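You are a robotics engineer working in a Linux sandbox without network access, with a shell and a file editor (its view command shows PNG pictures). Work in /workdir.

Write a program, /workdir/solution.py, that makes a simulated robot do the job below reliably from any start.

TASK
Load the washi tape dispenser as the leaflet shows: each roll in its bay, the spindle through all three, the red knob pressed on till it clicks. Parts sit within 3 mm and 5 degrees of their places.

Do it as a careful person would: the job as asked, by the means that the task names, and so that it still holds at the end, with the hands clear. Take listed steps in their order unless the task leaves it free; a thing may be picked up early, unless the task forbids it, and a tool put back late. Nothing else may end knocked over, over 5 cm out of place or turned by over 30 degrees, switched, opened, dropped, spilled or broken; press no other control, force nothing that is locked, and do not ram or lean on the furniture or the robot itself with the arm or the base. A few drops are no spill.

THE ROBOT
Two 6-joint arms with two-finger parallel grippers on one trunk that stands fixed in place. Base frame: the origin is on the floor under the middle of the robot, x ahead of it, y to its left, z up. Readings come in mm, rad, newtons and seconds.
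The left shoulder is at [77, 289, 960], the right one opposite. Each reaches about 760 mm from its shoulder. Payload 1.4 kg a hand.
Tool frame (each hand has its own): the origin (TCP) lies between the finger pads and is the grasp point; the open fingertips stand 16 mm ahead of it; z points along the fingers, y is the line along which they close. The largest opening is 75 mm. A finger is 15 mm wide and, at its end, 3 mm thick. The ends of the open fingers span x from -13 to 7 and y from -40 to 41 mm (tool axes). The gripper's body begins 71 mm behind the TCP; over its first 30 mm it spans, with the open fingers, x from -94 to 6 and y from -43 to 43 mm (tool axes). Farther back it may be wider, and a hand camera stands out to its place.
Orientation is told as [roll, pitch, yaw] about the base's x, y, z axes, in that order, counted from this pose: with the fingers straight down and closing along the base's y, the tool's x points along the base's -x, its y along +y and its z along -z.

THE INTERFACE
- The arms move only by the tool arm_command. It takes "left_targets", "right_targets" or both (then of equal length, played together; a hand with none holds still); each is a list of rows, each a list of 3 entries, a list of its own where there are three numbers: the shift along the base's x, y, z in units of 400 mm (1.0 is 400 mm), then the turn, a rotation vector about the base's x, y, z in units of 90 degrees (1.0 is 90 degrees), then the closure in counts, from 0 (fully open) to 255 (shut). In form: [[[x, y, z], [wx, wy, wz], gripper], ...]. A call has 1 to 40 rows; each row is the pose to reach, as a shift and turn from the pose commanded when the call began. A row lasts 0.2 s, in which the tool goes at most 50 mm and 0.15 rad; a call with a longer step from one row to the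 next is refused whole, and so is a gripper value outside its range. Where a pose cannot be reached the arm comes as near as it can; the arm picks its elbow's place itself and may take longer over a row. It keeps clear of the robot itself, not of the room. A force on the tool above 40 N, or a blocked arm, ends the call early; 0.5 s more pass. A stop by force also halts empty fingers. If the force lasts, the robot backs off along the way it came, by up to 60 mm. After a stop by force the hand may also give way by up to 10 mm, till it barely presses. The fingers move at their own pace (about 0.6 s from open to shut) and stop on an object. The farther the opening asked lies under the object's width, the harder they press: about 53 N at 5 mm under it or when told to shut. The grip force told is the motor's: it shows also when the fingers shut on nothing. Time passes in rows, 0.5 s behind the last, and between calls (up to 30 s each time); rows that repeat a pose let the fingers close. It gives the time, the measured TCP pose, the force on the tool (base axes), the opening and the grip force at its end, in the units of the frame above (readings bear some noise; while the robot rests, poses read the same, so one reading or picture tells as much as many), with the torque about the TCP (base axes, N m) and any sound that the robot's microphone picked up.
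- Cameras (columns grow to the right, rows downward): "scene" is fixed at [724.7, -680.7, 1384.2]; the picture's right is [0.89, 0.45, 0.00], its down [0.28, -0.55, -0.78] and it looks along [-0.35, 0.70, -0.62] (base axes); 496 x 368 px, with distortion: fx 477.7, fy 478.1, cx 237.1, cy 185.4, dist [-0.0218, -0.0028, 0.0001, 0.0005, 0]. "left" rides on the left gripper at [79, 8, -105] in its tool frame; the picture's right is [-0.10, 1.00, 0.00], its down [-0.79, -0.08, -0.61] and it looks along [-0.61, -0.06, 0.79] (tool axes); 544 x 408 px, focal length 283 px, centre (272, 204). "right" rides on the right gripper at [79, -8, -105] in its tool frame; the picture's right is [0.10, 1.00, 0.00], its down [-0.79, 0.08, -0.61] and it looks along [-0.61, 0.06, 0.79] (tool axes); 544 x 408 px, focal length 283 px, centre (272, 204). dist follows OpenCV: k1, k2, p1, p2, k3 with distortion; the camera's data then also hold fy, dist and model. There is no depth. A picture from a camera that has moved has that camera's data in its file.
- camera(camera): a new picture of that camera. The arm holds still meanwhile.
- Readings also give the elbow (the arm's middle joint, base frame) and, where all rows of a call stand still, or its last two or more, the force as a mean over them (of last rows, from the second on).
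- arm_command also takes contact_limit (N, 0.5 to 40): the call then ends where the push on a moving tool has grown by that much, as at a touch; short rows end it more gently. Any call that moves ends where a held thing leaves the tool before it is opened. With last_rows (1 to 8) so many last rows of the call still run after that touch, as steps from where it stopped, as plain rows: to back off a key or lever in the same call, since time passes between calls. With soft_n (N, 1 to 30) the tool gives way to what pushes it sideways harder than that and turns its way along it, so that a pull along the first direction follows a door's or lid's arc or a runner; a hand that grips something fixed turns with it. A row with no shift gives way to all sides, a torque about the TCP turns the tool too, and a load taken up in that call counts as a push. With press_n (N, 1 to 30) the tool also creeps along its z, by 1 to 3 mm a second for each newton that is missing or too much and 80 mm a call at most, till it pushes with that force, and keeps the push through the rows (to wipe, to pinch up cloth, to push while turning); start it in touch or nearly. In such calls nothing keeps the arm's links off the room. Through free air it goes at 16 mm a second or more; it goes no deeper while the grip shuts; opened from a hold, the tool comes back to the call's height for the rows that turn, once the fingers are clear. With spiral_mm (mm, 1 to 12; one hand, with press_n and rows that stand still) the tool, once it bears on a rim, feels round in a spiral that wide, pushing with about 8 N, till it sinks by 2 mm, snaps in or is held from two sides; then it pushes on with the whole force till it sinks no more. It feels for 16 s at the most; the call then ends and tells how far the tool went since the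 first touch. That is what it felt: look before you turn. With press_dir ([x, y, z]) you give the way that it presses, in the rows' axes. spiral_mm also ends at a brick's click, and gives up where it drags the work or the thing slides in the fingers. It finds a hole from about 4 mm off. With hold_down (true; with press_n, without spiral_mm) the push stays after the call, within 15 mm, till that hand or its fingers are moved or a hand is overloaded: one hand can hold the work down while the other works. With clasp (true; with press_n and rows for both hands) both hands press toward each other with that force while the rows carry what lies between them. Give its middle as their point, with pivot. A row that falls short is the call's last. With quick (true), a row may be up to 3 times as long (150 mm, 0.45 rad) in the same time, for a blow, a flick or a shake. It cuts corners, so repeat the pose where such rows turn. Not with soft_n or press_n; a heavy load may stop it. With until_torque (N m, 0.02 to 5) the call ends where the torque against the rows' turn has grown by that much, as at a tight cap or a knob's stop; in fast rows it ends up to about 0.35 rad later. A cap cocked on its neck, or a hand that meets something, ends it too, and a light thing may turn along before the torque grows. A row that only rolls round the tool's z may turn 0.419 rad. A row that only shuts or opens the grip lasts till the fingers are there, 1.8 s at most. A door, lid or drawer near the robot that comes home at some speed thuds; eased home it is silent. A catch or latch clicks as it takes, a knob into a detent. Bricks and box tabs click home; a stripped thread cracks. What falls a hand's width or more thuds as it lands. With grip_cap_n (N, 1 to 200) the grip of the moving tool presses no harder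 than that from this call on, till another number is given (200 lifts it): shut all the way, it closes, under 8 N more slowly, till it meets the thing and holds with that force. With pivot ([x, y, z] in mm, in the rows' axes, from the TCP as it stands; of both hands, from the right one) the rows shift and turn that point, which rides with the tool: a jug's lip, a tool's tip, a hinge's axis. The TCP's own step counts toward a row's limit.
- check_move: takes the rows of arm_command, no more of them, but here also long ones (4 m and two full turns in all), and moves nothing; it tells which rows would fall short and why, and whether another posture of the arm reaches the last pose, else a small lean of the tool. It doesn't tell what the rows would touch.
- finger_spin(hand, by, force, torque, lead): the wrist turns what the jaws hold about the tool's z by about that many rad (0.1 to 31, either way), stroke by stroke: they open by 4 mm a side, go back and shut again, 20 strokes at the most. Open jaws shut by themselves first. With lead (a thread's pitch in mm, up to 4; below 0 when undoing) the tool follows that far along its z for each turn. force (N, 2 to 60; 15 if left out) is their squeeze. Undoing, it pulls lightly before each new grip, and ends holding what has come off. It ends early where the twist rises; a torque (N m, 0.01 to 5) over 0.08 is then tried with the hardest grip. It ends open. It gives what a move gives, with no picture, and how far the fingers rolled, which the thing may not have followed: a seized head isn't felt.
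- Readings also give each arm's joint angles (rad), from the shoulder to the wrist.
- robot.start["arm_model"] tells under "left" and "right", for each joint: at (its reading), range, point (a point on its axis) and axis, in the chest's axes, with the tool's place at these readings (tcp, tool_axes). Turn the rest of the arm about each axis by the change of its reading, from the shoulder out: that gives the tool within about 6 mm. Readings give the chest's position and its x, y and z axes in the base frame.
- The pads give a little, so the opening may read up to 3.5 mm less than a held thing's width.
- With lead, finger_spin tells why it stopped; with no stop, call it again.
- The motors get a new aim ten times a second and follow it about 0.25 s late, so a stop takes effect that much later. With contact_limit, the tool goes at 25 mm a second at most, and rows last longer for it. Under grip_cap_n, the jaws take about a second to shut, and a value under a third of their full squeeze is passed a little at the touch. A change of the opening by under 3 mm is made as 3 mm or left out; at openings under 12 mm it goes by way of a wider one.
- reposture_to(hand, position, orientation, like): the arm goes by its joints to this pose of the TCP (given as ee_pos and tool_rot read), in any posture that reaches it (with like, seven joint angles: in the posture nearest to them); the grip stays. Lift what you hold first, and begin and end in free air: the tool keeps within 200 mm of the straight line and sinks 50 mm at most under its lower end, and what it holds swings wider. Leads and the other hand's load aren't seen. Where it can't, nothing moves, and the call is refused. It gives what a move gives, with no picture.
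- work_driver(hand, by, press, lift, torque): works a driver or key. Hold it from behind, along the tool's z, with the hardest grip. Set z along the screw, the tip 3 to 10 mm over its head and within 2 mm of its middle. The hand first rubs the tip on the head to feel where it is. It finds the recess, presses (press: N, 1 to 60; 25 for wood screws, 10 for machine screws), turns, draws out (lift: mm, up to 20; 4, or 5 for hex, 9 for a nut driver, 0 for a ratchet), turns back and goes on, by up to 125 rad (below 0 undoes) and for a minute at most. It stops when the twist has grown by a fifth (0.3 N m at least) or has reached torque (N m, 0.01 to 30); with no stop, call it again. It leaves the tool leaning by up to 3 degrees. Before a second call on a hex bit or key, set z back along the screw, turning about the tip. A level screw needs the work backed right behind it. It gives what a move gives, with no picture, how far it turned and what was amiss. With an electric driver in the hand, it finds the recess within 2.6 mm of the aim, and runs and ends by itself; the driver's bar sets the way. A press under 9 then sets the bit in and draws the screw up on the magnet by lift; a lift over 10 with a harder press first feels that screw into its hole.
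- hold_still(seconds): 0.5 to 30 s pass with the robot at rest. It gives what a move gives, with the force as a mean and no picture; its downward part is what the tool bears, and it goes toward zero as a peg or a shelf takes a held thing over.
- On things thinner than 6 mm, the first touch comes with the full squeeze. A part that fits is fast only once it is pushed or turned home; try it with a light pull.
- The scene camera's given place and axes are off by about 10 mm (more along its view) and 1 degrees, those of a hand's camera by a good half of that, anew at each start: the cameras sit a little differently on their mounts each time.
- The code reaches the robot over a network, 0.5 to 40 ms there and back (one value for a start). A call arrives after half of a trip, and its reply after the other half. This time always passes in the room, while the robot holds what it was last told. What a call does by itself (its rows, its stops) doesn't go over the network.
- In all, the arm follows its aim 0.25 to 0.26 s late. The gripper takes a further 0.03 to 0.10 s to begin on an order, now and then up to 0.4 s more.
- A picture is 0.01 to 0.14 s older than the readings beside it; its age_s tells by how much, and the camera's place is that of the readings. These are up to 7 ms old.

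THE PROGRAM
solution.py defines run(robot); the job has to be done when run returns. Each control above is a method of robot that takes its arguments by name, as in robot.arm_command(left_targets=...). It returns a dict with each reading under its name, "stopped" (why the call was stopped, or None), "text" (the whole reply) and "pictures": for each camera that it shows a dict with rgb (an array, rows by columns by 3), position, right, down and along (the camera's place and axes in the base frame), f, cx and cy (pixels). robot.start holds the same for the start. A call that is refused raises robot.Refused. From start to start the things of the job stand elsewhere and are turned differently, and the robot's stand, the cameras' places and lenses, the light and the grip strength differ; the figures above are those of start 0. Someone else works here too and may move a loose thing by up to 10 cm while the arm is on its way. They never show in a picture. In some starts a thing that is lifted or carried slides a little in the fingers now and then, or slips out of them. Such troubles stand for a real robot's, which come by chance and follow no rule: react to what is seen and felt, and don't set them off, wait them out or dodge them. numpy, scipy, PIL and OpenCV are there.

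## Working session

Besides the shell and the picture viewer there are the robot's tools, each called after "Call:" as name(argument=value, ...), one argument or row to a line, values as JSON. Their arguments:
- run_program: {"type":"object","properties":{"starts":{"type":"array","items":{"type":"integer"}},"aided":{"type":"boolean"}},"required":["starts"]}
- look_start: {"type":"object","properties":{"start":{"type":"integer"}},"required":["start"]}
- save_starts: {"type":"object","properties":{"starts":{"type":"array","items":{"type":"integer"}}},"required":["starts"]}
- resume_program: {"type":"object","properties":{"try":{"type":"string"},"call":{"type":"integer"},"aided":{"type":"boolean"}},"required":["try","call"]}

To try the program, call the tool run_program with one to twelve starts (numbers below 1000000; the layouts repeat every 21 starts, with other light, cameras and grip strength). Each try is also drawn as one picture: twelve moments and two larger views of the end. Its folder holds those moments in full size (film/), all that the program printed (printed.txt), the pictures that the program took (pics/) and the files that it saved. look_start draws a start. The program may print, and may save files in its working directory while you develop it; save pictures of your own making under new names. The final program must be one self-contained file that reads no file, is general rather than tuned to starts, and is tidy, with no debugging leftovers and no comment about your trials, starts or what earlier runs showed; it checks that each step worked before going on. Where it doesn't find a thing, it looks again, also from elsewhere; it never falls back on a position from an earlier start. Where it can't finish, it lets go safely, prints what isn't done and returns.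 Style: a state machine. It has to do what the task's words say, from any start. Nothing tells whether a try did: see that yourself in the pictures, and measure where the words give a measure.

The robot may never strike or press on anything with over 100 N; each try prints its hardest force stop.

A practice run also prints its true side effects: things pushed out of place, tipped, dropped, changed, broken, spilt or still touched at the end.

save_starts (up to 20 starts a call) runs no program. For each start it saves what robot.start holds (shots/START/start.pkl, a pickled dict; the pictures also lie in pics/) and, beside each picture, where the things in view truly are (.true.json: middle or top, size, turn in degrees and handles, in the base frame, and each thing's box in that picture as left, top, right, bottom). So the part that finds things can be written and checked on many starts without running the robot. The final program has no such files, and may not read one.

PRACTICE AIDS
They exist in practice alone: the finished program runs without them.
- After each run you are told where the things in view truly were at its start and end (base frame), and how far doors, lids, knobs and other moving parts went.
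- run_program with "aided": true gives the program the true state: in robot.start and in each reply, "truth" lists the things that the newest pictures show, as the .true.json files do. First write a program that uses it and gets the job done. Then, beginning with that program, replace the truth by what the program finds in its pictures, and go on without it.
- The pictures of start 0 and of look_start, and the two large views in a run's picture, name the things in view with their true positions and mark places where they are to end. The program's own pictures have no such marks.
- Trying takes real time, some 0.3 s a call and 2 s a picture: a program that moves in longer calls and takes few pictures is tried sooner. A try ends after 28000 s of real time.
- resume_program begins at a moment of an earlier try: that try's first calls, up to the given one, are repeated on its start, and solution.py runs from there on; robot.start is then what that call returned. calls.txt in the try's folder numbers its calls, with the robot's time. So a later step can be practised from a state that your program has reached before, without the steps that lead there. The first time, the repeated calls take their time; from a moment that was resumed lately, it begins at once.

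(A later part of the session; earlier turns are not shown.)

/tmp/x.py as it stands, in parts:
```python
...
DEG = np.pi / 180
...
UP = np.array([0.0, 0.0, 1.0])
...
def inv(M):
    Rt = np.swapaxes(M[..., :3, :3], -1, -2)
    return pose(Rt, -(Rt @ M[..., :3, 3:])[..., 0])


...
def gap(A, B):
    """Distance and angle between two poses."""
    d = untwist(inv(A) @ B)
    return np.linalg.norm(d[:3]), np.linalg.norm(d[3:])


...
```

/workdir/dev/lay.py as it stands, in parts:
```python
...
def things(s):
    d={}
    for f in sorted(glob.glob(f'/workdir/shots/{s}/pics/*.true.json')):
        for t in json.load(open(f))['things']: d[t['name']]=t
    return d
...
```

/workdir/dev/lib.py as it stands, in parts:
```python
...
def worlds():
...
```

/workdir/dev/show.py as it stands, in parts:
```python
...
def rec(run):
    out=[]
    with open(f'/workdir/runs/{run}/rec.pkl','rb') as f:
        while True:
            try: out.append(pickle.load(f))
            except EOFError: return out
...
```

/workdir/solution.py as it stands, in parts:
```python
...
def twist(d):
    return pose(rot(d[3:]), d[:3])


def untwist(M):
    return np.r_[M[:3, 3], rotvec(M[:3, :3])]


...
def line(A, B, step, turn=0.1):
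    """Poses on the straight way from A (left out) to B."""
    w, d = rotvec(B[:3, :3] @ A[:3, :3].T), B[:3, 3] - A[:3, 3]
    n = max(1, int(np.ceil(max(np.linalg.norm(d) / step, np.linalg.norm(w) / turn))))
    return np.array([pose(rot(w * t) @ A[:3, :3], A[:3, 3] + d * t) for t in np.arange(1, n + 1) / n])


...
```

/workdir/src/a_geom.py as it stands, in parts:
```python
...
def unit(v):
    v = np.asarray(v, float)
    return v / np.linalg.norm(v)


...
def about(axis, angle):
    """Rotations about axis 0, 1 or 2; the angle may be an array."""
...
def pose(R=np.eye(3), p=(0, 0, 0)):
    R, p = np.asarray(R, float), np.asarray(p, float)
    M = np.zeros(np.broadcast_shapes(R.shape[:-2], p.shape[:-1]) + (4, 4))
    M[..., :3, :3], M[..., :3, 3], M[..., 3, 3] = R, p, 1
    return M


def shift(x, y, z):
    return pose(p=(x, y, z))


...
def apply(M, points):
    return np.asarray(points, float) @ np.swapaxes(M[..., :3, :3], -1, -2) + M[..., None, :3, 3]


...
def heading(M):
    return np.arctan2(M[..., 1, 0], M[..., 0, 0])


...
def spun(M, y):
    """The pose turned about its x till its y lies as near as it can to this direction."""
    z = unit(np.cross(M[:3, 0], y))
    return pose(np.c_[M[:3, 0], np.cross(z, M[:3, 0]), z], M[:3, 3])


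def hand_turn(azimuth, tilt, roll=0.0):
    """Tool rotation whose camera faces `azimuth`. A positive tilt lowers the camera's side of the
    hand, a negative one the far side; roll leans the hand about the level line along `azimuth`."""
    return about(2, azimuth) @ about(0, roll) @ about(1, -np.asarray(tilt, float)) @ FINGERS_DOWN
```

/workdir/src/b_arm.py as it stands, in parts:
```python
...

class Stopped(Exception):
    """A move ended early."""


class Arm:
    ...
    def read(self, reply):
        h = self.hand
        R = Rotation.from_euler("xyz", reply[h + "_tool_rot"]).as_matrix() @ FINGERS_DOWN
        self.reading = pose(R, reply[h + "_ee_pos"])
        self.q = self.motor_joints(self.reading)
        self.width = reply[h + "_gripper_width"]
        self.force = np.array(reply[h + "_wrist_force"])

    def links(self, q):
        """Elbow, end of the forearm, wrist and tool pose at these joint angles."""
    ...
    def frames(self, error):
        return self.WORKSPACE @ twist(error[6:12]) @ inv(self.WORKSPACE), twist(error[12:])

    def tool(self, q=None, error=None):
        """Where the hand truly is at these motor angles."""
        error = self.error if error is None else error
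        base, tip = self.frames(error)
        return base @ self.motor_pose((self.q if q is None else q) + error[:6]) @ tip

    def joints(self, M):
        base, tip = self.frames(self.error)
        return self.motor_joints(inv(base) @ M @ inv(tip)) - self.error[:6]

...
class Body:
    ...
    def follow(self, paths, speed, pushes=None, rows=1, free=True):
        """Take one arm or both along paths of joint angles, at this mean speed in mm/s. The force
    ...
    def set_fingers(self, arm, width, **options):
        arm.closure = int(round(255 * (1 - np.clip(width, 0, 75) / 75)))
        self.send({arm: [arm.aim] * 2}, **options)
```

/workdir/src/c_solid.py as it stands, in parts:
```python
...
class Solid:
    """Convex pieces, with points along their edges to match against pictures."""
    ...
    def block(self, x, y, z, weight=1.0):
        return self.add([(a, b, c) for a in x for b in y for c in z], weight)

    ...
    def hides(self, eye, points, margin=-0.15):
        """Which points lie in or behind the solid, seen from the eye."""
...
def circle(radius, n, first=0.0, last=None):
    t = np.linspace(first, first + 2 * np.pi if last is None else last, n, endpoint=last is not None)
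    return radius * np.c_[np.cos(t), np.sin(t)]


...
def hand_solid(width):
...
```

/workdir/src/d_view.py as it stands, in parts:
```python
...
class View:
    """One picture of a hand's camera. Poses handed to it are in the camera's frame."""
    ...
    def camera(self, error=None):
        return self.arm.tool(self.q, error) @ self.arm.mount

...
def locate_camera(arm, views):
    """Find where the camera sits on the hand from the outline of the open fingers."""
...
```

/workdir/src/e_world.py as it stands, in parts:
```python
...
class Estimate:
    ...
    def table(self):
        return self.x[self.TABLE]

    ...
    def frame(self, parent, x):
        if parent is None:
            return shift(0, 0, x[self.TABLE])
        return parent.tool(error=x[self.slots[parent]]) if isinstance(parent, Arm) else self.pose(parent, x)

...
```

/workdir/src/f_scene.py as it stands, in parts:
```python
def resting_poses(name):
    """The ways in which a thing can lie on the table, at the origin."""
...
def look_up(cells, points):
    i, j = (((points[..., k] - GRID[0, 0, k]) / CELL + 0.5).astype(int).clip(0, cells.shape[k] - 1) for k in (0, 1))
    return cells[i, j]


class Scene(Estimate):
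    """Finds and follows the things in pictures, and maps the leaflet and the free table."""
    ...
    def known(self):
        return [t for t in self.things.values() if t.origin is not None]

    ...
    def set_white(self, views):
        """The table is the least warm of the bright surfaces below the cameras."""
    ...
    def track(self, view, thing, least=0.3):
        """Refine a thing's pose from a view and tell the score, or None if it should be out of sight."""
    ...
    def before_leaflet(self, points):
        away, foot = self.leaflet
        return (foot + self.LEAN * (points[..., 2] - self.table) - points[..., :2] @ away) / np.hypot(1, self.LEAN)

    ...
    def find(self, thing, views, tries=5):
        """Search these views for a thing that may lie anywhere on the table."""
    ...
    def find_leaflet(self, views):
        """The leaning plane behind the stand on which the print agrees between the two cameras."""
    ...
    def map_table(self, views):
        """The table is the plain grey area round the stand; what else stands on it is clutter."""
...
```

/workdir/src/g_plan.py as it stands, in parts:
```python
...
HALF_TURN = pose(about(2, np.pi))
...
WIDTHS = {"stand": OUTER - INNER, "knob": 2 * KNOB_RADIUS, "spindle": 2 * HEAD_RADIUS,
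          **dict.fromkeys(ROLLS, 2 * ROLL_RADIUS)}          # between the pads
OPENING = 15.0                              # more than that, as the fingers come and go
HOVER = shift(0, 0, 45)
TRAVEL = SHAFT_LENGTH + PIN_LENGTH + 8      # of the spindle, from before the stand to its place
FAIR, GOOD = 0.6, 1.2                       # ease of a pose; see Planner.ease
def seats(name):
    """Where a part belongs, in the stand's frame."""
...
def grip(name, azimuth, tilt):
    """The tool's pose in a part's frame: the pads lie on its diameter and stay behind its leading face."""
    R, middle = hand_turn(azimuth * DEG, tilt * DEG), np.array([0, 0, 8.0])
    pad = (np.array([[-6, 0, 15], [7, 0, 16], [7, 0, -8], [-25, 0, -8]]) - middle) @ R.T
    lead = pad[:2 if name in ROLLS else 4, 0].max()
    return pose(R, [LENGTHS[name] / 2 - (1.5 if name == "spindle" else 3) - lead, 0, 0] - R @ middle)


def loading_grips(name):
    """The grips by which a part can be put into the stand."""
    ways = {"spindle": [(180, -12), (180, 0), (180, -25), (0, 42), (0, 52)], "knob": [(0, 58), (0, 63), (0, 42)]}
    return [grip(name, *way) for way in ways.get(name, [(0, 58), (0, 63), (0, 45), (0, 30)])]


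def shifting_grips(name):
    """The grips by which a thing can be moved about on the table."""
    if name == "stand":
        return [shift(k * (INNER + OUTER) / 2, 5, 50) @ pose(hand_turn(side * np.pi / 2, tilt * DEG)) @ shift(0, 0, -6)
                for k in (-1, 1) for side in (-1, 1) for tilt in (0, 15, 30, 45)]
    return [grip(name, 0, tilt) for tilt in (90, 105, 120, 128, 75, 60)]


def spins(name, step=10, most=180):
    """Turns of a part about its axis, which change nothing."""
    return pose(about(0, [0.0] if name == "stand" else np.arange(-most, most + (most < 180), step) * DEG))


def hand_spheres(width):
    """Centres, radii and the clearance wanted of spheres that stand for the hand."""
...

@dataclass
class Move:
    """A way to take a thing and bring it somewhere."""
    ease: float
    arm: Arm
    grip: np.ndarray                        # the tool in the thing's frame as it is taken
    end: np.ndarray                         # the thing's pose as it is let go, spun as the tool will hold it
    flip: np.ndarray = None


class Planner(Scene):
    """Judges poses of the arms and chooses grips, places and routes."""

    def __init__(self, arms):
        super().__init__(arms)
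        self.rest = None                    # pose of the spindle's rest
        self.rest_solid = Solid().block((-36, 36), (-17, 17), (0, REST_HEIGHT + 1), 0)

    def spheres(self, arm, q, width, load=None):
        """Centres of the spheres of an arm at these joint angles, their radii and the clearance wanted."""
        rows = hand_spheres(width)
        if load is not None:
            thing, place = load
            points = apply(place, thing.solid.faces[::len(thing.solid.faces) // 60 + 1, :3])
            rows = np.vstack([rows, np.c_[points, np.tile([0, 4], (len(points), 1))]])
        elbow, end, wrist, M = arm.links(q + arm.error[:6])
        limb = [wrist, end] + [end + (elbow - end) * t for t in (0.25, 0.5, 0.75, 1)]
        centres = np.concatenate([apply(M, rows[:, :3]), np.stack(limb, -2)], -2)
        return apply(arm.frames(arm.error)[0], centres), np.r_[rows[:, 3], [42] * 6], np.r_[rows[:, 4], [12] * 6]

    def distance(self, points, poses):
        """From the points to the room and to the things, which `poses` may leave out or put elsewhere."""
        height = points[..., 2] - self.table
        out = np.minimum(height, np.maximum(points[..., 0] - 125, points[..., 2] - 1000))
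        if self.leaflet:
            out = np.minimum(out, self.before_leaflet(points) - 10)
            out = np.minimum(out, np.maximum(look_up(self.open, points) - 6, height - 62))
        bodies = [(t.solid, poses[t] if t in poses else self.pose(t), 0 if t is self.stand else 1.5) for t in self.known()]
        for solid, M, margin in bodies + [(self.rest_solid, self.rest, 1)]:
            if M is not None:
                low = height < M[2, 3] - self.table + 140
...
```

```bash
cd /workdir; python - <<'E'
s=open('src/g_plan.py').read()
i=s.index('@dataclass')
head=s[:i]
head=head.replace('''    return [grip(name, 0, tilt) for tilt in (90, 105, 120, 128, 75, 60)]
''','''    grips = [grip(name, 0, tilt) for tilt in (90, 105, 120, 128, 135, 75, 60)]
    return grips + [HALF_TURN @ G for G in grips if name == "knob"]
''')
body='''@dataclass
class Move:
    """A way to take a thing and bring it somewhere."""
    ease: float
    arm: Arm
    thing: Thing
    grip: np.ndarray                        # the tool in the thing's frame
    spin: np.ndarray                        # the turn of that frame, which changes nothing, as it is taken
    end: np.ndarray                         # that frame as it is let go: in the stand, or on the table


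def easiest(moves):
    return max(moves, key=lambda move: move.ease, default=None)


class Space(Scene):
    """Judges poses of the arms, and finds routes and viewpoints."""

    def __init__(self, arms):
        super().__init__(arms)
        self.rest = None                    # pose of the spindle's rest
        self.rest_solid = Solid().block((-36, 36), (-17, 17), (0, REST_HEIGHT + 1), 0)

    def held(self, arm):
        return next((t for t in self.known() if t.parent is arm), None)

    def spheres(self, arm, q, width, load=None):
        """Centres of the spheres of an arm at these joint angles, their radii and the clearance wanted."""
        rows = hand_spheres(width)
        if load is not None:
            edges = load.solid.edges[:, :3]
            points = apply(load.origin, edges[::len(edges) // 90 + 1])
            rows = np.vstack([rows, np.c_[points, np.tile([0, 6], (len(points), 1))]])
        elbow, end, wrist, M = arm.links(q + arm.error[:6])
        limb = [wrist, end] + [end + (elbow - end) * t for t in (0.25, 0.5, 0.75, 1)]
        centres = np.concatenate([apply(M, rows[:, :3]), np.stack(limb, -2)], -2)
        return apply(arm.frames(arm.error)[0], centres), np.r_[rows[:, 3], [42] * 6], np.r_[rows[:, 4], [12] * 6]

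    def distance(self, points, poses):
        """From the points to the room and to the things, which `poses` may leave out or put elsewhere."""
        height = points[..., 2] - self.table
        out = np.minimum(height, np.maximum(points[..., 0] - 125, points[..., 2] - 1000))
        if self.leaflet:
            out = np.minimum(out, self.before_leaflet(points) - 10)
            out = np.minimum(out, np.maximum(look_up(self.open, points) - 6, height - 62))
        bodies = [(t.solid, poses[t] if t in poses else self.pose(t), 0 if t is self.stand else 1.5) for t in self.known()]
        for solid, M, margin in bodies + [(self.rest_solid, self.rest, 1)]:
            if M is not None:
                low = height < M[2, 3] - self.table + 140
                out[low] = np.minimum(out[low], solid.distance(apply(inv(M), points[low])) - margin)
        return out

    def ease_at(self, arm, q, width, poses, load=None, beside=None):
        """How well an arm keeps from its limits and from obstacles: 0 is touching, 1 is the
        clearance wanted, and more than 2 isn't told. `beside` holds postures of the other arm."""
        ease = (arm.room(q) / 0.12).clip(max=2)
        chosen = ease > 0
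        if chosen.any():
            centres, radii, wanted = self.spheres(arm, q[chosen], width, load)
            free = (self.distance(centres, poses) - radii) / wanted
            free[:, wanted < 3] += 0.4
            if beside is not None:
                other = next(a for a in self.arms if a is not arm)
                theirs, sizes, _ = self.spheres(other, np.array(beside), other.width)
                theirs, sizes = theirs[:, sizes > 0].reshape(-1, 3), np.tile(sizes[sizes > 0], len(beside))
                some = (radii > 0) | (np.arange(len(radii)) % 5 == 0)
                apart = np.array([(cdist(c, theirs) - sizes).min(1) for c in centres[:, some]])
                free[:, some] = np.minimum(free[:, some], (apart - radii[some] - 10) / 15)
            ease[chosen] = np.minimum(ease[chosen], free.min(1))
        return ease

    def ease(self, arm, tools, width, poses, also=(HOVER,)):
        """The same for tool poses, each together with the poses that these shifts of it give."""
        q = arm.joints(tools.reshape(-1, 4, 4))
        reach = np.min([arm.room(arm.joints(M @ tools.reshape(-1, 4, 4))) for M in (np.eye(4), *also)], 0)
        ease = reach / 0.12
        chosen = ease > 0
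        ease[chosen] = np.minimum(ease[chosen], self.ease_at(arm, q[chosen], width, poses))
        return (ease + 0.15 * reach.clip(0, 0.7)).reshape(tools.shape[:-2])

    def parked(self, arm):
        """Out of the other arm's way, with the table in view."""
        return arm.joints(pose(hand_turn(-arm.side * 45 * DEG, 15 * DEG), (290, arm.side * 300, 1000)))

    def route(self, arm, goal, width):
        """Joint angles that lead to the goal well clear of everything, and the least ease on the way."""
        load, other = self.held(arm), next(a for a in self.arms if a is not arm)
        nodes = [self.parked(arm), arm.joints(pose(hand_turn(-arm.side * 25 * DEG, 10 * DEG), (360, arm.side * 90, 900)))]
        for q in (arm.q, goal, (arm.q + goal) / 2):
            M = arm.tool(q)
            home = unit([*(arm.base - M[:3, 3])[:2], 0])
            steps = [30 * UP, 70 * UP, 130 * UP, 30 * UP + 60 * home, 90 * UP + 110 * home, 15 * UP - 60 * M[:3, 2]]
            nodes += list(arm.joints(pose(p=steps) @ M))
        nodes = np.array([arm.q, goal] + [q for q in nodes if arm.room(q) > 0.03])
        poses = {t: None for t in self.known() if load and load in (t, t.parent)}

        def leg(a, b):
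            length = np.linalg.norm((b - a) * [500, 400, 350, 200, 180, 100]) + 1
            q = np.linspace(a, b, int(length / 18) + 3)
            ease = self.ease_at(arm, q, width, poses, load, [other.q])
            toll = 1 + 10 * (1.8 - ease).clip(min=0) ** 2 + 300 * (ease < 0.3)
            if load:
                toll += 2 * (look_up(self.inland, arm.tool(q)[:, :3, 3]) < 25)
            return length * toll.mean() + 15, ease.min(), toll.max()
        _, least, toll = leg(arm.q, goal)
        if toll < 1.5:
            return [goal], least
        legs = np.zeros((len(nodes), len(nodes), 3))
        for i, j in zip(*np.triu_indices(len(nodes), 1)):
            legs[i, j] = legs[j, i] = leg(nodes[i], nodes[j])
        before, way = dijkstra(legs[..., 0], indices=1, return_predecessors=True)[1], [0]
        while way[-1] != 1:
            way.append(before[way[-1]])
        return nodes[way[1:]], legs[way[:-1], way[1:], 1].min()

    def viewpoint(self, arm, target, toward, weights, beside=None, things=()):
        """Joint angles for a look at the origin of the frame `target`, as nearly from the direction `toward`
        as the weights of its axes ask, with these things in sight while the other arm works `beside`."""
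        other = next(a for a in self.arms if a is not arm)
        beside = [other.q] if beside is None else beside
        turns = np.array([hand_turn(*np.array([az, tilt, roll]) * DEG) for az in range(-135, 136, 15)
                          for tilt in range(-20, 61, 10) for roll in (-45, -22, 0, 22, 45)])
        tools = np.concatenate([pose(turns, target[:3, 3] - turns[..., 2] * far) for far in (65, 100, 150, 220)])
        q = arm.joints(tools)
        eyes = (tools @ arm.mount)[:, :3, 3]
        rays = apply(inv(target), eyes)
        far = np.linalg.norm(rays, axis=1)
        score = -((rays / far[:, None] - unit(toward)) ** 2) @ weights - far / 250 - 0.12 * np.abs(q - arm.q).max(1)
        order = [i for i in np.argsort(-score) if arm.room(q[i]) > 0.12][:1500]
        ease = self.ease_at(arm, q[order], 75, {}, None, [other.q, *beside])
        score[order] += 0.6 * ease.clip(max=1.8)
        order = sorted(np.array(order)[ease > 1.1], key=lambda i: -score[i])[:60]
        hand, covers = hand_solid(other.width), inv(other.tool(beside[-1]))
        points = [apply(M, t.solid.edges[::len(t.solid.edges) // 60 + 1, :3]) for t, M in things]
        for i in order:
            for p in points:
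                score[i] -= 1.5 * hand.hides(apply(covers, eyes[i:i + 1])[0], apply(covers, p), 2).mean()
        return q[max(order, key=lambda i: score[i])] if order else self.parked(arm)


class Planner(Space):
    """Chooses grips, and places for the stand and for parts that lie badly. Where a method
    takes `poses`, it reckons with things at these poses, or away where they are None."""

    def taking(self, arm, thing, G, M, poses):
        """Best ease of holding a thing at M by this grip, and the spin of the thing's frame for it."""
        turns = spins(thing.name)
        if thing.name in ROLLS:
            turns = np.concatenate([turns, HALF_TURN @ turns])
        ease = self.ease(arm, M[..., None, :, :] @ (turns @ G), WIDTHS[thing.name] + OPENING, {**poses, thing: None})
        return ease.max(-1), turns[ease.argmax(-1)]

    def loading(self, arm, thing, G, stand, poses):
        """Best ease of loading a part by this grip, and the part's pose in the stand's frame for it."""
        name = thing.name
        ends = np.concatenate([seat @ spins(name, *((6, 6) if name in ROLLS else (10, 60))) for seat in seats(name)])
        width, poses = WIDTHS[name] + 8, {**poses, thing: None, self.stand: None}
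        if name in ROLLS:
            stages = [shift(0, 0, 3) @ ends]
        else:
            stages = [ends @ shift(-back, 0, 0) for back in ((0, TRAVEL / 2, TRAVEL) if name == "spindle" else (0, 30))]
        tools = stand[..., None, :, :] @ (np.array(stages) @ G)[:, None]
        ease = self.ease(arm, tools, width, poses).min(0)
        rows = hand_spheres(width)
        own = (self.stand.solid.distance(apply(stages[0] @ G, rows[:, :3])) - rows[:, 3]) / rows[:, 4]
        spin = np.arccos(np.abs(ends[:, 2, 2]).clip(max=1))
        ease = np.minimum(ease, 1.2 + 1.5 * own.min(1)) - (1.5 if name in ROLLS else 0.2) * spin
        return ease.max(-1).reshape(stand.shape[:-2]), ends[ease.argmax(-1)].reshape(stand.shape)

    def hands_for(self, thing):
        return {"spindle": self.arms[1:], "knob": self.arms[:1]}.get(thing.name, self.arms)

    def where(self, thing, poses):
        return poses[thing] if thing in poses else self.pose(thing)

    def loose(self):
        """The parts that are still to be loaded, in their order."""
        return [t for t in self.known() if t is not self.stand and t.parent is None]

    def direct(self, thing, poses):
        """The easiest way to take a part as it lies and load it."""
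        moves = []
        for arm in self.hands_for(thing):
            for rank, G in enumerate(loading_grips(thing.name)):
                ease, spin = self.taking(arm, thing, G, self.where(thing, poses), poses)
                then, end = self.loading(arm, thing, G, self.where(self.stand, poses), poses) if ease > -1 else (-1, None)
                moves.append(Move(min(ease, then) + 0.1 * max(ease, then) - 0.08 * rank, arm, thing, G, spin, end))
        return easiest(moves)

    def prospect(self, poses):
        """Zero if all parts can be loaded one after the other with ease, else less."""
        poses, total = dict(poses), 0
        for part in self.loose():
            ease = self.direct(part, poses).ease
            total -= (0.3 * np.clip(GOOD + 0.3 - ease, 0, 1.5) + (ease < FAIR)) * (3 if part.name == "spindle" else 1)
            poses[part] = None
        return total

    def free_places(self, thing, M, poses):
        """Places on the table for a thing that is turned like one of the poses M, with the room round each."""
        spots = GRID[::5, ::5].reshape(-1, 2)
        spots = spots[(look_up(self.inland, spots) > (52 if thing is self.stand else 42)) & (look_up(self.open, spots) > 40)]
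        places = (pose(p=np.c_[spots, np.full(len(spots), self.table)])[:, None] @ M).reshape(-1, 4, 4)
        room = self.room_round(thing, places, poses)
        return places[room > 9], room[room > 9]

    def room_round(self, thing, places, poses):
        if thing is self.stand:
            points = apply(places, [(x, y, 0) for x in range(-66, 67, 33) for y in range(-48, 49, 24)])
        else:
            points = places[:, None, :3, 3] + np.c_[circle(WIDTHS[thing.name] / 2, 10), np.zeros(10)]
        points[..., 2] = self.table + 13
        return np.minimum(self.distance(points, {**poses, thing: None}), look_up(self.inland, points) + 5).min(1)

    def stand_goal(self):
        """The best place to work at, the parts that lie there, and what it is worth."""
        left, right = self.arms
        spindle, knob, now = self.things["spindle"], self.things["knob"], self.pose(self.stand)
        away, gone = {t: None for t in self.loose() if t is not spindle}, {t: None for t in self.loose()}
        places, _ = self.free_places(self.stand, pose(about(2, np.arange(-110, -29, 10) * DEG)), away)
        grips = loading_grips("spindle")
        if spindle in gone:
            eases = [self.taking(right, spindle, G, self.pose(spindle), {**gone, self.stand: None})[0] for G in grips]
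            grips = [G for G, ease in zip(grips, eases) if ease >= min(FAIR, max(eases))]
        work = np.minimum(np.max([self.loading(right, spindle, G, places, gone)[0] for G in grips], 0),
                          self.loading(left, knob, loading_grips("knob")[0], places, gone)[0]).clip(max=1.7)
        carry = np.max([np.minimum(self.taking(arm, self.stand, G, now, gone)[0],
                                   self.taking(arm, self.stand, G, places, gone)[0])
                        for arm in self.arms for G in shifting_grips("stand")], 0)
        lying = np.array([self.room_round(self.stand, places, {**gone, t: self.pose(t)}) < 9 for t in away])
        lying = lying.reshape(len(away), len(places)).T
        worth = (2 * work + 0.6 * carry.clip(0, GOOD) - lying.sum(1)
                 - np.linalg.norm(places[:, :2, 3] - now[:2, 3], axis=1) / 500)
        goals = []
        for i in np.argsort(-worth)[:40]:
            blockers = [t for t, there in zip(away, lying[i]) if there]
            poses = {self.stand: places[i], **dict.fromkeys(blockers)}
            goals.append((worth[i] + self.prospect(poses), places[i], blockers))
        return max(goals, key=lambda goal: goal[0])

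    def stand_move(self, goal):
        """Bring the stand to the goal, or to a place from which other grips can do so."""
        places, _ = self.free_places(self.stand, pose(about(2, np.arange(0, 360, 15) * DEG)), {})
        places = np.concatenate([[self.pose(self.stand), goal], places])
        ways = [(arm, G) for arm in self.arms for G in shifting_grips("stand")]
        ease = np.array([self.taking(arm, self.stand, G, places, {})[0] for arm, G in ways]).clip(max=1.7)
        detour = sum(np.linalg.norm((places - M)[:, :2, [0, 3]] * [60, 1], axis=(1, 2)) for M in places[:2]) / 600
        worth = np.where(np.arange(len(places)) == 1, 9.0, -9.0)
        for _ in range(2):
            onward = np.minimum(ease, worth).max(1, keepdims=True)
            worth = np.maximum(worth, np.minimum(ease, onward).max(0) - 0.4 - detour)
        worth[0] = -9
        total = np.minimum(np.minimum(ease[:, :1], ease), worth) - 0.002 * np.arange(len(ways))[:, None] % 0.008
        k, i = np.unravel_index(total.argmax(), total.shape)
        return Move(min(ease[k, 0], ease[k, i]), ways[k][0], self.stand, ways[k][1], np.eye(4), places[i])

    def shifts_of(self, part, poses):
        """The most promising ways to lay a part down elsewhere, each with its prospect."""
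        flat = resting_poses(part.name)[0][0]
        places, _ = self.free_places(part, flat[None], {})
        places = places[self.room_round(part, places, poses) > 9]
        moves = [None] * len(places)
        for arm in self.arms:
            for G in shifting_grips(part.name):
                ease, spin = self.taking(arm, part, G, self.pose(part), {})
                if ease > 0:
                    for i, (then, turn) in enumerate(zip(*self.taking(arm, part, G, places, {}))):
                        move = Move(min(ease, then, 1.7), arm, part, G, spin, places[i] @ turn)
                        moves[i] = easiest([m for m in (moves[i], move) if m])
        if not any(moves):
            return []
        G = loading_grips(part.name)[0]
        again = np.max([self.taking(arm, part, G, places, poses)[0] for arm in self.hands_for(part)], 0)
        worth = (np.array([m.ease for m in moves]) + again.clip(0, 1.7) + look_up(self.inland, places[:, :3, 3]).clip(max=70) / 100
                 - np.linalg.norm(places[:, :2, 3] - self.pose(part)[:2, 3], axis=1) / 600)
        out = []
        for i in np.argsort(-worth):
            if len(out) < 12 and all(gap(places[i], m.end)[0] > 35 for _, m in out):
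                out.append((worth[i] / 3 - (moves[i].ease < FAIR) + self.prospect({**poses, part: places[i]}), moves[i]))
        return out
'''
open('src/g_plan.py','w').write(head+body)
s=open('src/g_plan.py').read()
s=s.replace('''        for part in self.loose():
            ease = self.direct''','''        for part in (t for t in self.loose() if self.where(t, poses) is not None):
            ease = self.direct''')
open('src/g_plan.py','w').write(s)
E
cd dev; export OMP_NUM_THREADS=1 OPENBLAS_NUM_THREADS=1; cat > p3.py <<'E'
from lib import *
W=worlds()
def f(M): return '(%d,%d,%d)'%(M[0,3],M[1,3],heading(M)/DEG)
for k in range(int(sys.argv[1]),21,2):
    E=W[k];T=E.things;t0=time.time();s=f'{k}: {f(E.pose(E.stand))} p={E.prospect({}):.1f}'
    for step in range(5):
        if E.prospect({})>-0.3: break
        w,goal,bl=E.stand_goal();s+=f'\n    goal {f(goal)} w={w:.1f} p={E.prospect({E.stand:goal,**dict.fromkeys(bl)}):.1f} {[b.name for b in bl]}'
        if gap(goal,E.pose(E.stand))[0]<1 and gap(goal,E.pose(E.stand))[1]<.1: break
        if bl:
            o=E.shifts_of(bl[0],{E.stand:goal,**dict.fromkeys(bl[1:])})
            if not o: s+=' NO SHIFT';break
            w,m=max(o,key=lambda x:x[0]);E.lay(m.thing,m.end,1,.1)
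        else:
            m=E.stand_move(goal);E.lay(m.thing,m.end,1,.1)
        s+=f' -> {m.thing.name} by {m.arm.hand} e={m.ease:.1f} to {f(m.end)} tilt {np.arccos(abs((m.end@m.grip)[2,2]))/DEG:.0f}'
        if m.thing is E.stand and gap(goal,m.end)[0]<1 and gap(goal,m.end)[1]<.1: break
    poses={};s+='\n     '
    for p in E.loose(): m=E.direct(p,poses);poses[p]=None;s+=f' {p.name} {m.arm.hand[0]} {m.ease:.1f}'
    print(s,'  %.0fs'%(time.time()-t0))
E
python p3.py 0 > o1 2>&1 & python p3.py 1 > o2 2>&1; wait; cat o1 o2
```

```text
0: (530,-85,-52) p=-5.9
    goal (460,-120,-59) w=2.8 p=-0.2 ['knob'] -> knob by left e=1.7 to (360,-60,0) tilt 30
    goal (500,-80,-50) w=4.0 p=-0.0 [] -> stand by right e=1.7 to (500,-80,-50) tilt 15
      teal r 1.4 pink r 2.1 yellow l 2.2 spindle r 2.1 knob l 2.2   17s
2: (500,119,-51) p=-2.1
    goal (500,100,-59) w=2.6 p=-1.4 [] -> stand by left e=1.7 to (500,100,-59) tilt 0
      teal l 2.1 pink l 2.2 yellow l 2.2 spindle r 2.1 knob l -1.7   6s
4: (548,-23,-58) p=-7.2
    goal (500,-40,-50) w=3.0 p=0.0 ['knob'] -> knob by left e=1.7 to (420,-60,0) tilt 15
    goal (500,-40,-50) w=4.0 p=0.0 [] -> stand by right e=1.7 to (500,-40,-50) tilt 30
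      teal l 2.2 pink l 1.8 yellow l 2.1 spindle r 2.1 knob l 2.2   19s
6: (563,-176,-20) p=-4.4
    goal (520,-180,-59) w=4.0 p=-0.0 [] -> stand by right e=1.7 to (520,-180,-59) tilt 15
      teal r 1.4 pink r 2.2 yellow r 2.2 spindle r 2.0 knob l 2.2   7s
8: (498,41,-55) p=-1.5
    goal (460,60,-59) w=3.9 p=-0.2 [] -> stand by left e=1.7 to (460,60,-59) tilt 15
      teal r 1.4 pink r 1.0 yellow l 2.2 spindle r 2.2 knob l 2.2   7s
10: (568,-90,-2) p=-4.4
    goal (600,40,-80) w=2.1 p=0.0 ['yellow'] -> yellow by left e=1.7 to (460,200,0) tilt 30
    goal (600,40,-80) w=3.1 p=0.0 [] -> stand by right e=1.7 to (580,-40,-59) tilt 30
    goal (600,40,-80) w=4.0 p=0.0 [] -> stand by right e=1.7 to (600,40,-80) tilt 45
      teal l 1.9 pink l 2.1 yellow l 2.1 spindle r 1.9 knob l 2.2   19s
12: (549,-66,-41) p=-5.8
    goal (540,-80,-59) w=2.6 p=-1.4 [] -> stand by right e=1.7 to (540,-80,-59) tilt 30
      teal l 1.5 pink l 2.2 yellow l 1.7 spindle r 2.1 knob l -7.1   6s
14: (533,60,-171) p=-7.2
    goal (540,40,-59) w=-1.3 p=-4.4 ['yellow'] -> yellow by right e=1.7 to (440,-100,0) tilt 30
    goal (520,40,-50) w=-0.3 p=-4.4 [] -> stand by left e=1.7 to (520,40,-50) tilt 45
      teal l 1.5 pink l 2.2 yellow l 2.0 spindle r -0.9 knob l 1.9   10s
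16: (497,17,-53) p=-2.3
    goal (500,20,-59) w=2.0 p=-2.1 [] -> stand by left e=1.7 to (500,20,-59) tilt 15
      teal l 1.6 pink l 2.2 yellow l 2.2 spindle r 0.8 knob l -4.2   8s
18: (546,-2,-43) p=-4.3
    goal (480,80,-50) w=3.9 p=0.0 [] -> stand by right e=1.7 to (480,80,-50) tilt 30
      teal l 1.7 pink l 2.2 yellow l 2.2 spindle r 2.1 knob l 2.2   8s
20: (539,7,-41) p=-6.0
    goal (520,0,-59) w=2.4 p=-1.6 [] -> stand by right e=1.7 to (520,0,-59) tilt 30
      teal l 0.9 pink l 2.2 yellow l 2.2 spindle r 2.1 knob l -2.6   6s
1: (496,-37,-38) p=-5.5
    goal (500,-80,-50) w=3.0 p=0.0 ['knob'] -> knob by right e=1.7 to (380,-20,0) tilt 30
    goal (500,-60,-50) w=4.1 p=0.0 [] -> stand by right e=1.7 to (500,-60,-50) tilt 15
      teal l 2.2 pink l 2.2 yellow l 2.0 spindle r 2.1 knob l 2.2   18s
3: (587,23,-60) p=-5.9
    goal (460,80,-50) w=1.2 p=-1.6 ['knob'] -> knob by left e=1.7 to (460,-40,0) tilt 0
    goal (480,80,-50) w=2.3 p=-1.6 [] -> stand by right e=1.7 to (480,80,-50) tilt 45
      teal l 1.4 pink l 1.2 yellow l -0.1 spindle r 2.1 knob l 2.1   14s
5: (556,-12,139) p=-1.5
    goal (520,-20,-59) w=3.1 p=-0.2 [] -> stand by right e=1.7 to (520,-20,-149) tilt 30
    goal (520,-20,-59) w=3.9 p=-0.2 [] -> stand by right e=1.7 to (520,-20,-59) tilt 30
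      teal l 0.9 pink l 2.2 yellow l 2.2 spindle r 2.1 knob l 1.5   15s
7: (594,85,145) p=-2.8
    goal (360,240,-59) w=2.5 p=-0.3 [] -> stand by right e=1.7 to (360,220,-149) tilt 45
    goal (360,240,-59) w=3.8 p=-0.3 [] -> stand by left e=1.7 to (360,240,-59) tilt 0
      teal l 0.8 pink l 1.3 yellow l 2.2 spindle r 2.1 knob l 2.1   8s
9: (532,-28,-92) p=-4.3
    goal (540,20,-80) w=-0.3 p=-4.3 [] -> stand by left e=1.7 to (540,20,-80) tilt 30
      teal r 2.1 pink l 2.2 yellow l 2.2 spindle r -0.1 knob l 2.2   7s
11: (576,-37,-33) p=-7.2
    goal (500,0,-50) w=2.9 p=-0.0 ['yellow'] -> yellow by left e=1.7 to (400,-20,0) tilt 0
    goal (500,0,-50) w=3.9 p=-0.0 [] -> stand by right e=1.7 to (500,0,-50) tilt 30
      teal l 1.4 pink l 1.5 yellow l 2.2 spindle r 2.1 knob l 2.2   15s
13: (538,68,40) p=-7.4
    goal (500,80,-59) w=3.1 p=-0.2 [] -> stand by left e=1.7 to (520,80,-30) tilt 15
    goal (500,80,-59) w=3.9 p=-0.2 [] -> stand by left e=1.7 to (500,80,-59) tilt 0
      teal l 0.8 pink l 2.2 yellow l 2.2 spindle r 2.0 knob l 2.2   13s
15: (537,64,134) p=-1.6
    goal (480,100,-50) w=3.7 p=-0.2 [] -> stand by left e=1.1 to (480,100,-50) tilt 0
      teal l 0.8 pink l 2.2 yellow l 2.2 spindle r 2.1 knob l 2.2   6s
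17: (551,-47,-87) p=-1.4
    goal (560,-40,-90) w=4.0 p=-0.1 [] -> stand by right e=1.7 to (560,-40,-90) tilt 30
      teal r 1.2 pink l 2.1 yellow r 2.1 spindle r 2.2 knob l 2.2   7s
19: (567,49,-48) p=-7.1
    goal (540,0,-59) w=3.7 p=-0.3 [] -> stand by left e=1.7 to (540,0,-59) tilt 30
      teal l 0.9 pink l 1.2 yellow l 2.2 spindle r 2.1 knob l 1.7   7s
```

```bash
cd /workdir; cat > src/h_work.py <<'E'


# ---------------------------------------------------------------- skills

FAST, SLOW, GENTLE = 130.0, 45.0, 14.0      # mm/s
STAND_WEIGHT, STAND_MIDDLE = 4.0, (0, 0, 15)


class Changed(Exception):
    """Things aren't as the plan took them to be."""


class Worker(Body):
    """Looks, takes things and puts them down."""

    def __init__(self, robot):
        super().__init__(robot)
        self.world = Planner(self.arms)
        self.stand = self.world.stand
        self.views = []                     # the newest pictures

    def picture(self, arm):
        return View(self.robot.camera(camera=arm.hand)["pictures"][arm.hand], arm, self.arms)

    def look(self, arms, things):
        """Refine the poses of the things from new pictures; tells the best score of each that was in sight."""
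        for arm in self.arms:
            self.world.age(arm, arm.q)
        self.views, scores = [self.picture(arm) for arm in arms], {}
        for view in self.views:
            for thing in things:
                score = self.world.track(view, thing)
                #D note_track(self,view,thing,score)
                if score is not None:
                    scores[thing] = max(score, scores.get(thing, 0))
        return scores

    def confirm(self, arms, *things):
        scores = self.look(arms, things)
        for thing in things:
            if scores.get(thing, 0) < Scene.SURE:
                raise Changed(f"the {thing.name} isn't where it was expected")

    def go(self, arm, goal, width=None):
        """Travel to these joint angles, while the fingers open to this width."""
        if np.abs(goal - arm.q).max() > 0.02:
            path, least = self.world.route(arm, goal, max(arm.width, width or 0))
            #D say('go',arm.hand,len(path),round(least,1))
            if least < -1:
                raise Changed("no free way")
            arm.closure = arm.closure if width is None else closure_for(width)
            self.follow({arm: path}, FAST)
        elif width is not None:
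            self.set_fingers(arm, width)

    def miss(self, arm, M):
        distance, angle = gap(arm.tool(), M)
        return np.hypot(distance, 50 * angle)

    def glide(self, arm, M, speed=SLOW, within=1.0, free=True):
        """Go straight to a pose, and make up for what the joints fall short by."""
        for attempt in range(4):
            path = arm.joints(line(arm.tool(), M, 5))
            if arm.room(path).min() < -0.3:
                raise Changed("out of reach")
            self.follow({arm: path}, GENTLE if attempt else speed, free=free)
            #D say('  glide',arm.hand,attempt,'miss %.1f'%self.miss(arm,M),M[:3,3]-arm.tool()[:3,3])
            if not 0 < within < self.miss(arm, M):
                return

    def rise(self, arm, height=45):
        self.glide(arm, shift(0, 0, height) @ arm.tool(), within=0)

    def take(self, move):
        """Grip a thing and lift it."""
        arm, thing, world = move.arm, move.thing, self.world

        def tool():
            return world.pose(thing) @ move.spin @ move.grip
        self.go(self.other(arm), world.parked(self.other(arm)), 75)
        self.go(arm, arm.joints(HOVER @ tool()), WIDTHS[thing.name] + OPENING)
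        self.watch(arm, thing)
        self.glide(arm, shift(0, 0, 24) @ tool(), within=2)
        self.confirm([arm], thing)
        self.glide(arm, tool(), within=1.5)
        self.confirm([arm], thing)
        if self.miss(arm, tool()) > 1.5:
            self.glide(arm, tool(), GENTLE)
        self.clasp(move)
        if thing is self.stand:
            arm.push_point = apply(thing.origin, [STAND_MIDDLE])[0]
            self.follow({arm: [arm.q]}, GENTLE, {arm: STAND_WEIGHT * UP}, rows=4, free=False)
        self.rise(arm)
        self.check_hold(arm)
        self.confirm([arm], thing)

    def watch(self, arm, thing):
        scores = self.look([arm, self.other(arm)], self.world.known())
        if scores.get(thing, 0) < Scene.SURE or scores.get(self.stand, 1) < Scene.SURE:
            raise Changed("something has been moved")

    def clasp(self, move):
        """Shut the fingers on a thing, which they centre between them."""
        arm, thing, world = move.arm, move.thing, self.world
        place = inv(arm.tool()) @ world.pose(thing) @ move.spin
        self.set_fingers(arm, 0)
        #D say('clasp',thing.name,arm.width,untwist(place@move.grip)*[1,1,1,57,57,57])
        off = untwist(place @ move.grip) * [1, 0, 1, 0, 1, 0]
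        world.put(thing, arm.tool() @ twist(off) @ inv(move.grip), (1, 0.4, 1), (DEG, 2 * DEG, DEG), arm)
        self.check_hold(arm)

    def check_hold(self, arm):
        thing = self.world.held(arm)
        if not -6 < arm.width - WIDTHS[thing.name] < 3:
            raise Changed(f"the {thing.name} isn't held well")

    def holding(self, move, M):
        """The tool's pose that brings what it holds to M."""
        place = move.thing.origin
        return M @ inv(place if move.thing is self.stand else spun(place, inv(move.grip)[:3, 1]))

    def let_go(self, arm, thing):
        if arm.push.any():
            self.follow({arm: [arm.q]}, GENTLE, {arm: np.zeros(3)}, rows=4, free=False)
        self.set_fingers(arm, WIDTHS[thing.name] + OPENING - 3)

    def shift_thing(self, move):
        """Take a thing and set it down elsewhere on the table."""
        arm, thing, world = move.arm, move.thing, self.world
        height = move.end[2, 3] - world.table
        self.take(move)

        def tool(above):
            return self.holding(move, pose(move.end[:3, :3], [*move.end[:2, 3], world.table + height + above]))
        self.go(arm, arm.joints(tool(40)))
        self.check_hold(arm)
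        self.watch(arm, thing)
        self.glide(arm, tool(10), within=1.5)
        self.confirm([arm], thing)
        self.glide(arm, tool(-1), GENTLE, 0, free=False)
        self.let_go(arm, thing)
        there = world.pose(thing)[:2, 3]
        world.lay(thing, pose(move.end[:3, :3], [*there, world.table + height]), 3, 3 * DEG)
        self.rise(arm)
        self.confirm([arm], thing)

    def in_stand(self, thing):
        return inv(self.world.pose(self.stand)) @ self.world.pose(thing)

    def bring(self, move, place, within, arms, speed=SLOW, looks=4):
        """Bring the held part to a place in the stand's frame, by sight. `within` gives what may be
        left along the stand's axes in mm, and of the angle."""
        arm, thing, world = move.arm, move.thing, self.world
        for _ in range(looks):
            self.glide(arm, self.holding(move, world.pose(self.stand) @ place), speed, min(within[:3]))
            self.check_hold(arm)
            self.confirm(arms, self.stand, thing)
            now = self.in_stand(thing)
            off = np.r_[now[:3, 3] - place[:3, 3], np.linalg.norm(np.cross(now[:3, 0], place[:3, 0]))]
            #D say('bring',thing.name,place[:3,3],'off',off*[1,1,1,57],'in hand',untwist(spun(thing.origin,inv(move.grip)[:3,1])@move.grip)*[1,1,1,57,57,57])
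            if (np.abs(off) < within).all():
                return True
        return False

    def observe(self, move, places, middle, toward, weights):
        """Have the other hand's camera watch while the part goes through these places in the stand's frame."""
        world, other = self.world, self.other(move.arm)
        stand = world.pose(self.stand)
        beside = [move.arm.joints(self.holding(move, stand @ place)) for place in places]
        things = [(move.thing, stand @ places[-1]), (self.stand, stand)]
        self.go(other, world.viewpoint(other, stand @ shift(*middle), toward, weights, beside, things), 75)

    def load_roll(self, move):
        arm, roll, world = move.arm, move.thing, self.world
        bay = ROLLS[roll.name][1]
        inward = -np.sign(bay) * (abs(bay) > 10)
        high, near, low, last = (shift(inward * x, 0, z) @ move.end for x, z in ((4, 55), (3, 30), (1, 16), (0.5, 2)))
        self.take(move)
        self.go(arm, arm.joints(self.holding(move, world.pose(self.stand) @ high)))
        self.check_hold(arm)
        self.observe(move, [high, last], (bay, AXIS[0], 55), (0.2 * move.end[0, 0], -0.5, 1), (8, 0.3, 0.3))
        self.watch(arm, roll)
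        self.bring(move, near, (1.5, 2, 3, 2 * DEG), self.arms)
        self.bring(move, low, (0.7, 1.5, 2, 1.2 * DEG), self.arms)
        self.glide(arm, self.holding(move, world.pose(self.stand) @ last), GENTLE, 0, free=False)
        self.confirm(self.arms, self.stand, roll)
        #D say('before release',self.in_stand(roll)[:3,3]-move.end[:3,3])
        self.let_go(arm, roll)
        world.put(roll, world.pose(self.stand) @ move.end, (1, 1, 1), (0, DEG, DEG), self.stand)
        self.rise(arm)
        self.confirm(self.arms, self.stand, roll)
        #D say('seated',roll.name,roll.origin[:3,3]-move.end[:3,3],roll.origin[:3,0]*57)

    def load_spindle(self, move):
        arm, spindle, world = move.arm, move.thing, self.world

        def short(by):
            return move.end @ shift(-by, 0, 0)
        length = SHAFT_LENGTH + PIN_LENGTH
        self.take(move)
        self.go(arm, arm.joints(self.holding(move, world.pose(self.stand) @ shift(0, 0, 35) @ short(TRAVEL))))
        self.check_hold(arm)
        self.observe(move, [short(0), short(TRAVEL)], (70, *AXIS), (-0.2, -1, 0.6), (3, 1, 3))
        self.watch(arm, spindle)
        self.bring(move, short(TRAVEL), (2, 2, 2, 1.5 * DEG), self.arms)
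        self.bring(move, short(length + 3), (1.5, 1, 1, 1 * DEG), self.arms)
        for by in (length - 25, 55, 28, 8, -1):
            self.glide(arm, self.holding(move, world.pose(self.stand) @ short(by)), GENTLE, 0, free=False)
            self.confirm(self.arms, self.stand, spindle)
            #D say('insert',by,self.in_stand(spindle)[:3,3]-short(by)[:3,3],self.in_stand(spindle)[:3,0]*57,arm.force)
        self.let_go(arm, spindle)
        world.put(spindle, world.pose(self.stand) @ move.end, (2, 0.4, 0.4), (0, 0.3 * DEG, 0.3 * DEG), self.stand)
        self.rise(arm)
        self.confirm(self.arms, self.stand, spindle)
        #D say('seated spindle',spindle.origin[:3,3]-move.end[:3,3],spindle.origin[:3,0]*57)
E
cat > src/i_job.py <<'E'


# ---------------------------------------------------------------- the job

class Job(Worker):
    """The state machine: each state is a method that returns the next one."""

    def survey(self):
        world, views = self.world, []
        for tilt, x, y, z in ((0, 300, 130, 1010), (24, 350, 140, 1030), (46, 340, 150, 1050)):
            self.follow({a: [a.joints(pose(hand_turn(-a.side * 8 * DEG, tilt * DEG), (x, a.side * y, z)))]
                         for a in self.arms}, FAST)
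            views += [self.picture(arm) for arm in self.arms]
        for arm in self.arms:
            locate_camera(arm, [v for v in views if v.arm is arm])
        world.set_white(views)
        world.find(self.stand, views)
        world.find_leaflet(views)
        world.map_table(views)
        for thing in world.things.values():
            if thing.origin is None:
                world.find(thing, views)
        world.map_table(views)
        self.overview = views
        self.note_rest()
        return self.choose

    def note_rest(self):
        world = self.world
        M = world.pose(world.things["spindle"])
        world.rest = pose(about(2, heading(M)), [*apply(M, [[50.5, 0, 0]])[0, :2], world.table])

    def search(self):
        world, views = self.world, []
        for arm in self.arms:
            self.set_fingers(arm, 75)
            self.rise(arm)
            self.go(arm, world.parked(arm))
        for tilt, x, y, z in ((0, 300, 130, 1010), (24, 350, 140, 1030)):
            self.follow({a: [a.joints(pose(hand_turn(-a.side * 8 * DEG, tilt * DEG), (x, a.side * y, z)))]
                         for a in self.arms}, FAST)
            views += [self.picture(arm) for arm in self.arms]
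        for thing in world.things.values():
            if thing.parent is not self.stand:
                scores = [world.track(v, thing) or 0 for v in views] if thing.origin is not None and thing.parent is None else [0]
                #D say('search',thing.name,np.array(scores)*10)
                if max(scores) < 0.5:
                    thing.origin = None
                    world.find(thing, views)
        return self.choose

    def choose(self):
        world = self.world
        #D report(self)
        loose = world.loose()
        if not loose:
            return None
        if len(loose) == 5 and not self.settled:
            worth, goal, blockers = world.stand_goal()
            #D say('goal',goal[:2,3],heading(goal)/DEG,worth,[b.name for b in blockers])
            if blockers:
                self.move = max(world.shifts_of(blockers[0], {self.stand: goal, **dict.fromkeys(blockers[1:])}), key=lambda o: o[0])[1]
                return self.shift
            if world.prospect({}) < world.prospect({self.stand: goal}) - 0.4:
                self.move = world.stand_move(goal)
                return self.shift
            self.settled = True
        self.move = world.direct(loose[0], {})
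        if self.move.ease < FAIR:
            self.move = max((o for t in loose if t.name != "spindle" for o in world.shifts_of(t, {})), key=lambda o: o[0])[1]
            return self.shift
        return self.load

    def shift(self):
        self.shift_thing(self.move)
        return self.choose

    def load(self):
        name = self.move.thing.name
        if name == "knob":
            return None
        (self.load_roll if name in ROLLS else self.load_spindle)(self.move)
        return self.choose

    def run(self):
        state, troubles, self.settled = self.survey, 0, False
        while state and troubles < 3:
            #D say('== STATE',state.__name__,*([self.move.thing.name,self.move.arm.hand,round(self.move.ease,1)] if state.__name__ in('shift','load') else []))
            try:
                state = state()
            except (Changed, Stopped) as trouble:
                print(trouble)
                state, troubles = self.search, troubles + 1


def run(robot):
    Job(robot).run()
E
python - <<'E'
s=open('/workdir/src/b_arm.py').read()
s=s.replace('''        arm.closure = int(round(255 * (1 - np.clip(width, 0, 75) / 75)))
''','''        arm.closure = closure_for(width)
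''').replace('''class Stopped(Exception):''','''def closure_for(width):
    return int(round(255 * (1 - np.clip(width, 0, 75) / 75)))


class Stopped(Exception):''')
open('/workdir/src/b_arm.py','w').write(s)
E
cat > dev/dbg.py <<'E'


LOG=[];STATE={'calls':0,'pics':0,'out':None,'truth':{},'hook':None}
np.set_printoptions(precision=1,suppress=True,linewidth=200)
def say(*a):
    if STATE['out'] is None: STATE['out']=open('log.txt','w')
    print('%3d'%STATE['calls'],*a,file=STATE['out'],flush=True)
def note_track(job,view,thing,score):
    if STATE['hook']: STATE['hook'](job,view,thing,score)
    if score is not None: say('    pic',STATE['pics'],view.arm.hand[0],thing.name,'%.2f'%score,'LOW' if score<.5 else '')
def report(job):
    w=job.world
    say('world',' '.join('%s(%d,%d,%d|%d)'%(t.name[:3],*w.pose(t)[:3,3],heading(w.pose(t))/DEG) for t in w.known()),'table %.1f'%w.table)
E
cat > dev/rec.py <<'E'


class _Rec:
    def __init__(s,robot):
        import pickle
        s._r=robot;s.start=robot.start;s.Refused=robot.Refused;s._f=open('rec.pkl','wb');s._p=pickle;s._put('start',{},robot.start)
    def _put(s,n,k,r):
        if n=='camera': r={**r,'pictures':{c:{a:b for a,b in p.items() if a!='rgb'} for c,p in r['pictures'].items()}}
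        s._p.dump((n,k,r),s._f);s._f.flush()
    def __getattr__(s,n):
        def call(**k):
            STATE['calls']+=1;STATE['pics']+=n=='camera'
            try: r=getattr(s._r,n)(**k)
            except s.Refused as e: s._put(n,k,('refused',str(e)));raise
            extra=[l for l in r['text'].split('\n') if not l.startswith(('t:','left','right','chest'))] if n!='camera' else []
            if extra: say('TEXT',extra)
            s._put(n,k,r);return r
        return call
_run=run
def run(robot):
    import pickle,time
    t0=time.process_time()
    try: _run(_Rec(robot))
    finally: pickle.dump(LOG,open('follow.pkl','wb'));say('end cpu %.0f pics %d'%(time.process_time()-t0,STATE['pics']))
E
cat > build.sh <<'E'
#!/bin/bash
# build.sh [final | extra files]
cd /workdir
if [ "$1" = final ]; then cat src/*.py | grep -v '^ *#D ' > solution.py
else (cat src/*.py | sed 's/#D //'; cat dev/dbg.py "$@" dev/rec.py) > solution.py; fi
python -m py_compile solution.py && wc -l solution.py
E
chmod +x build.sh; ./build.sh; sed -i 's/^LOG=\[\]$//' dev/lib.py; cat >> dev/lib.py <<'E'
exec(open('/workdir/dev/dbg.py').read());STATE['out']=sys.stdout
E
```

```text
1694 solution.py
```

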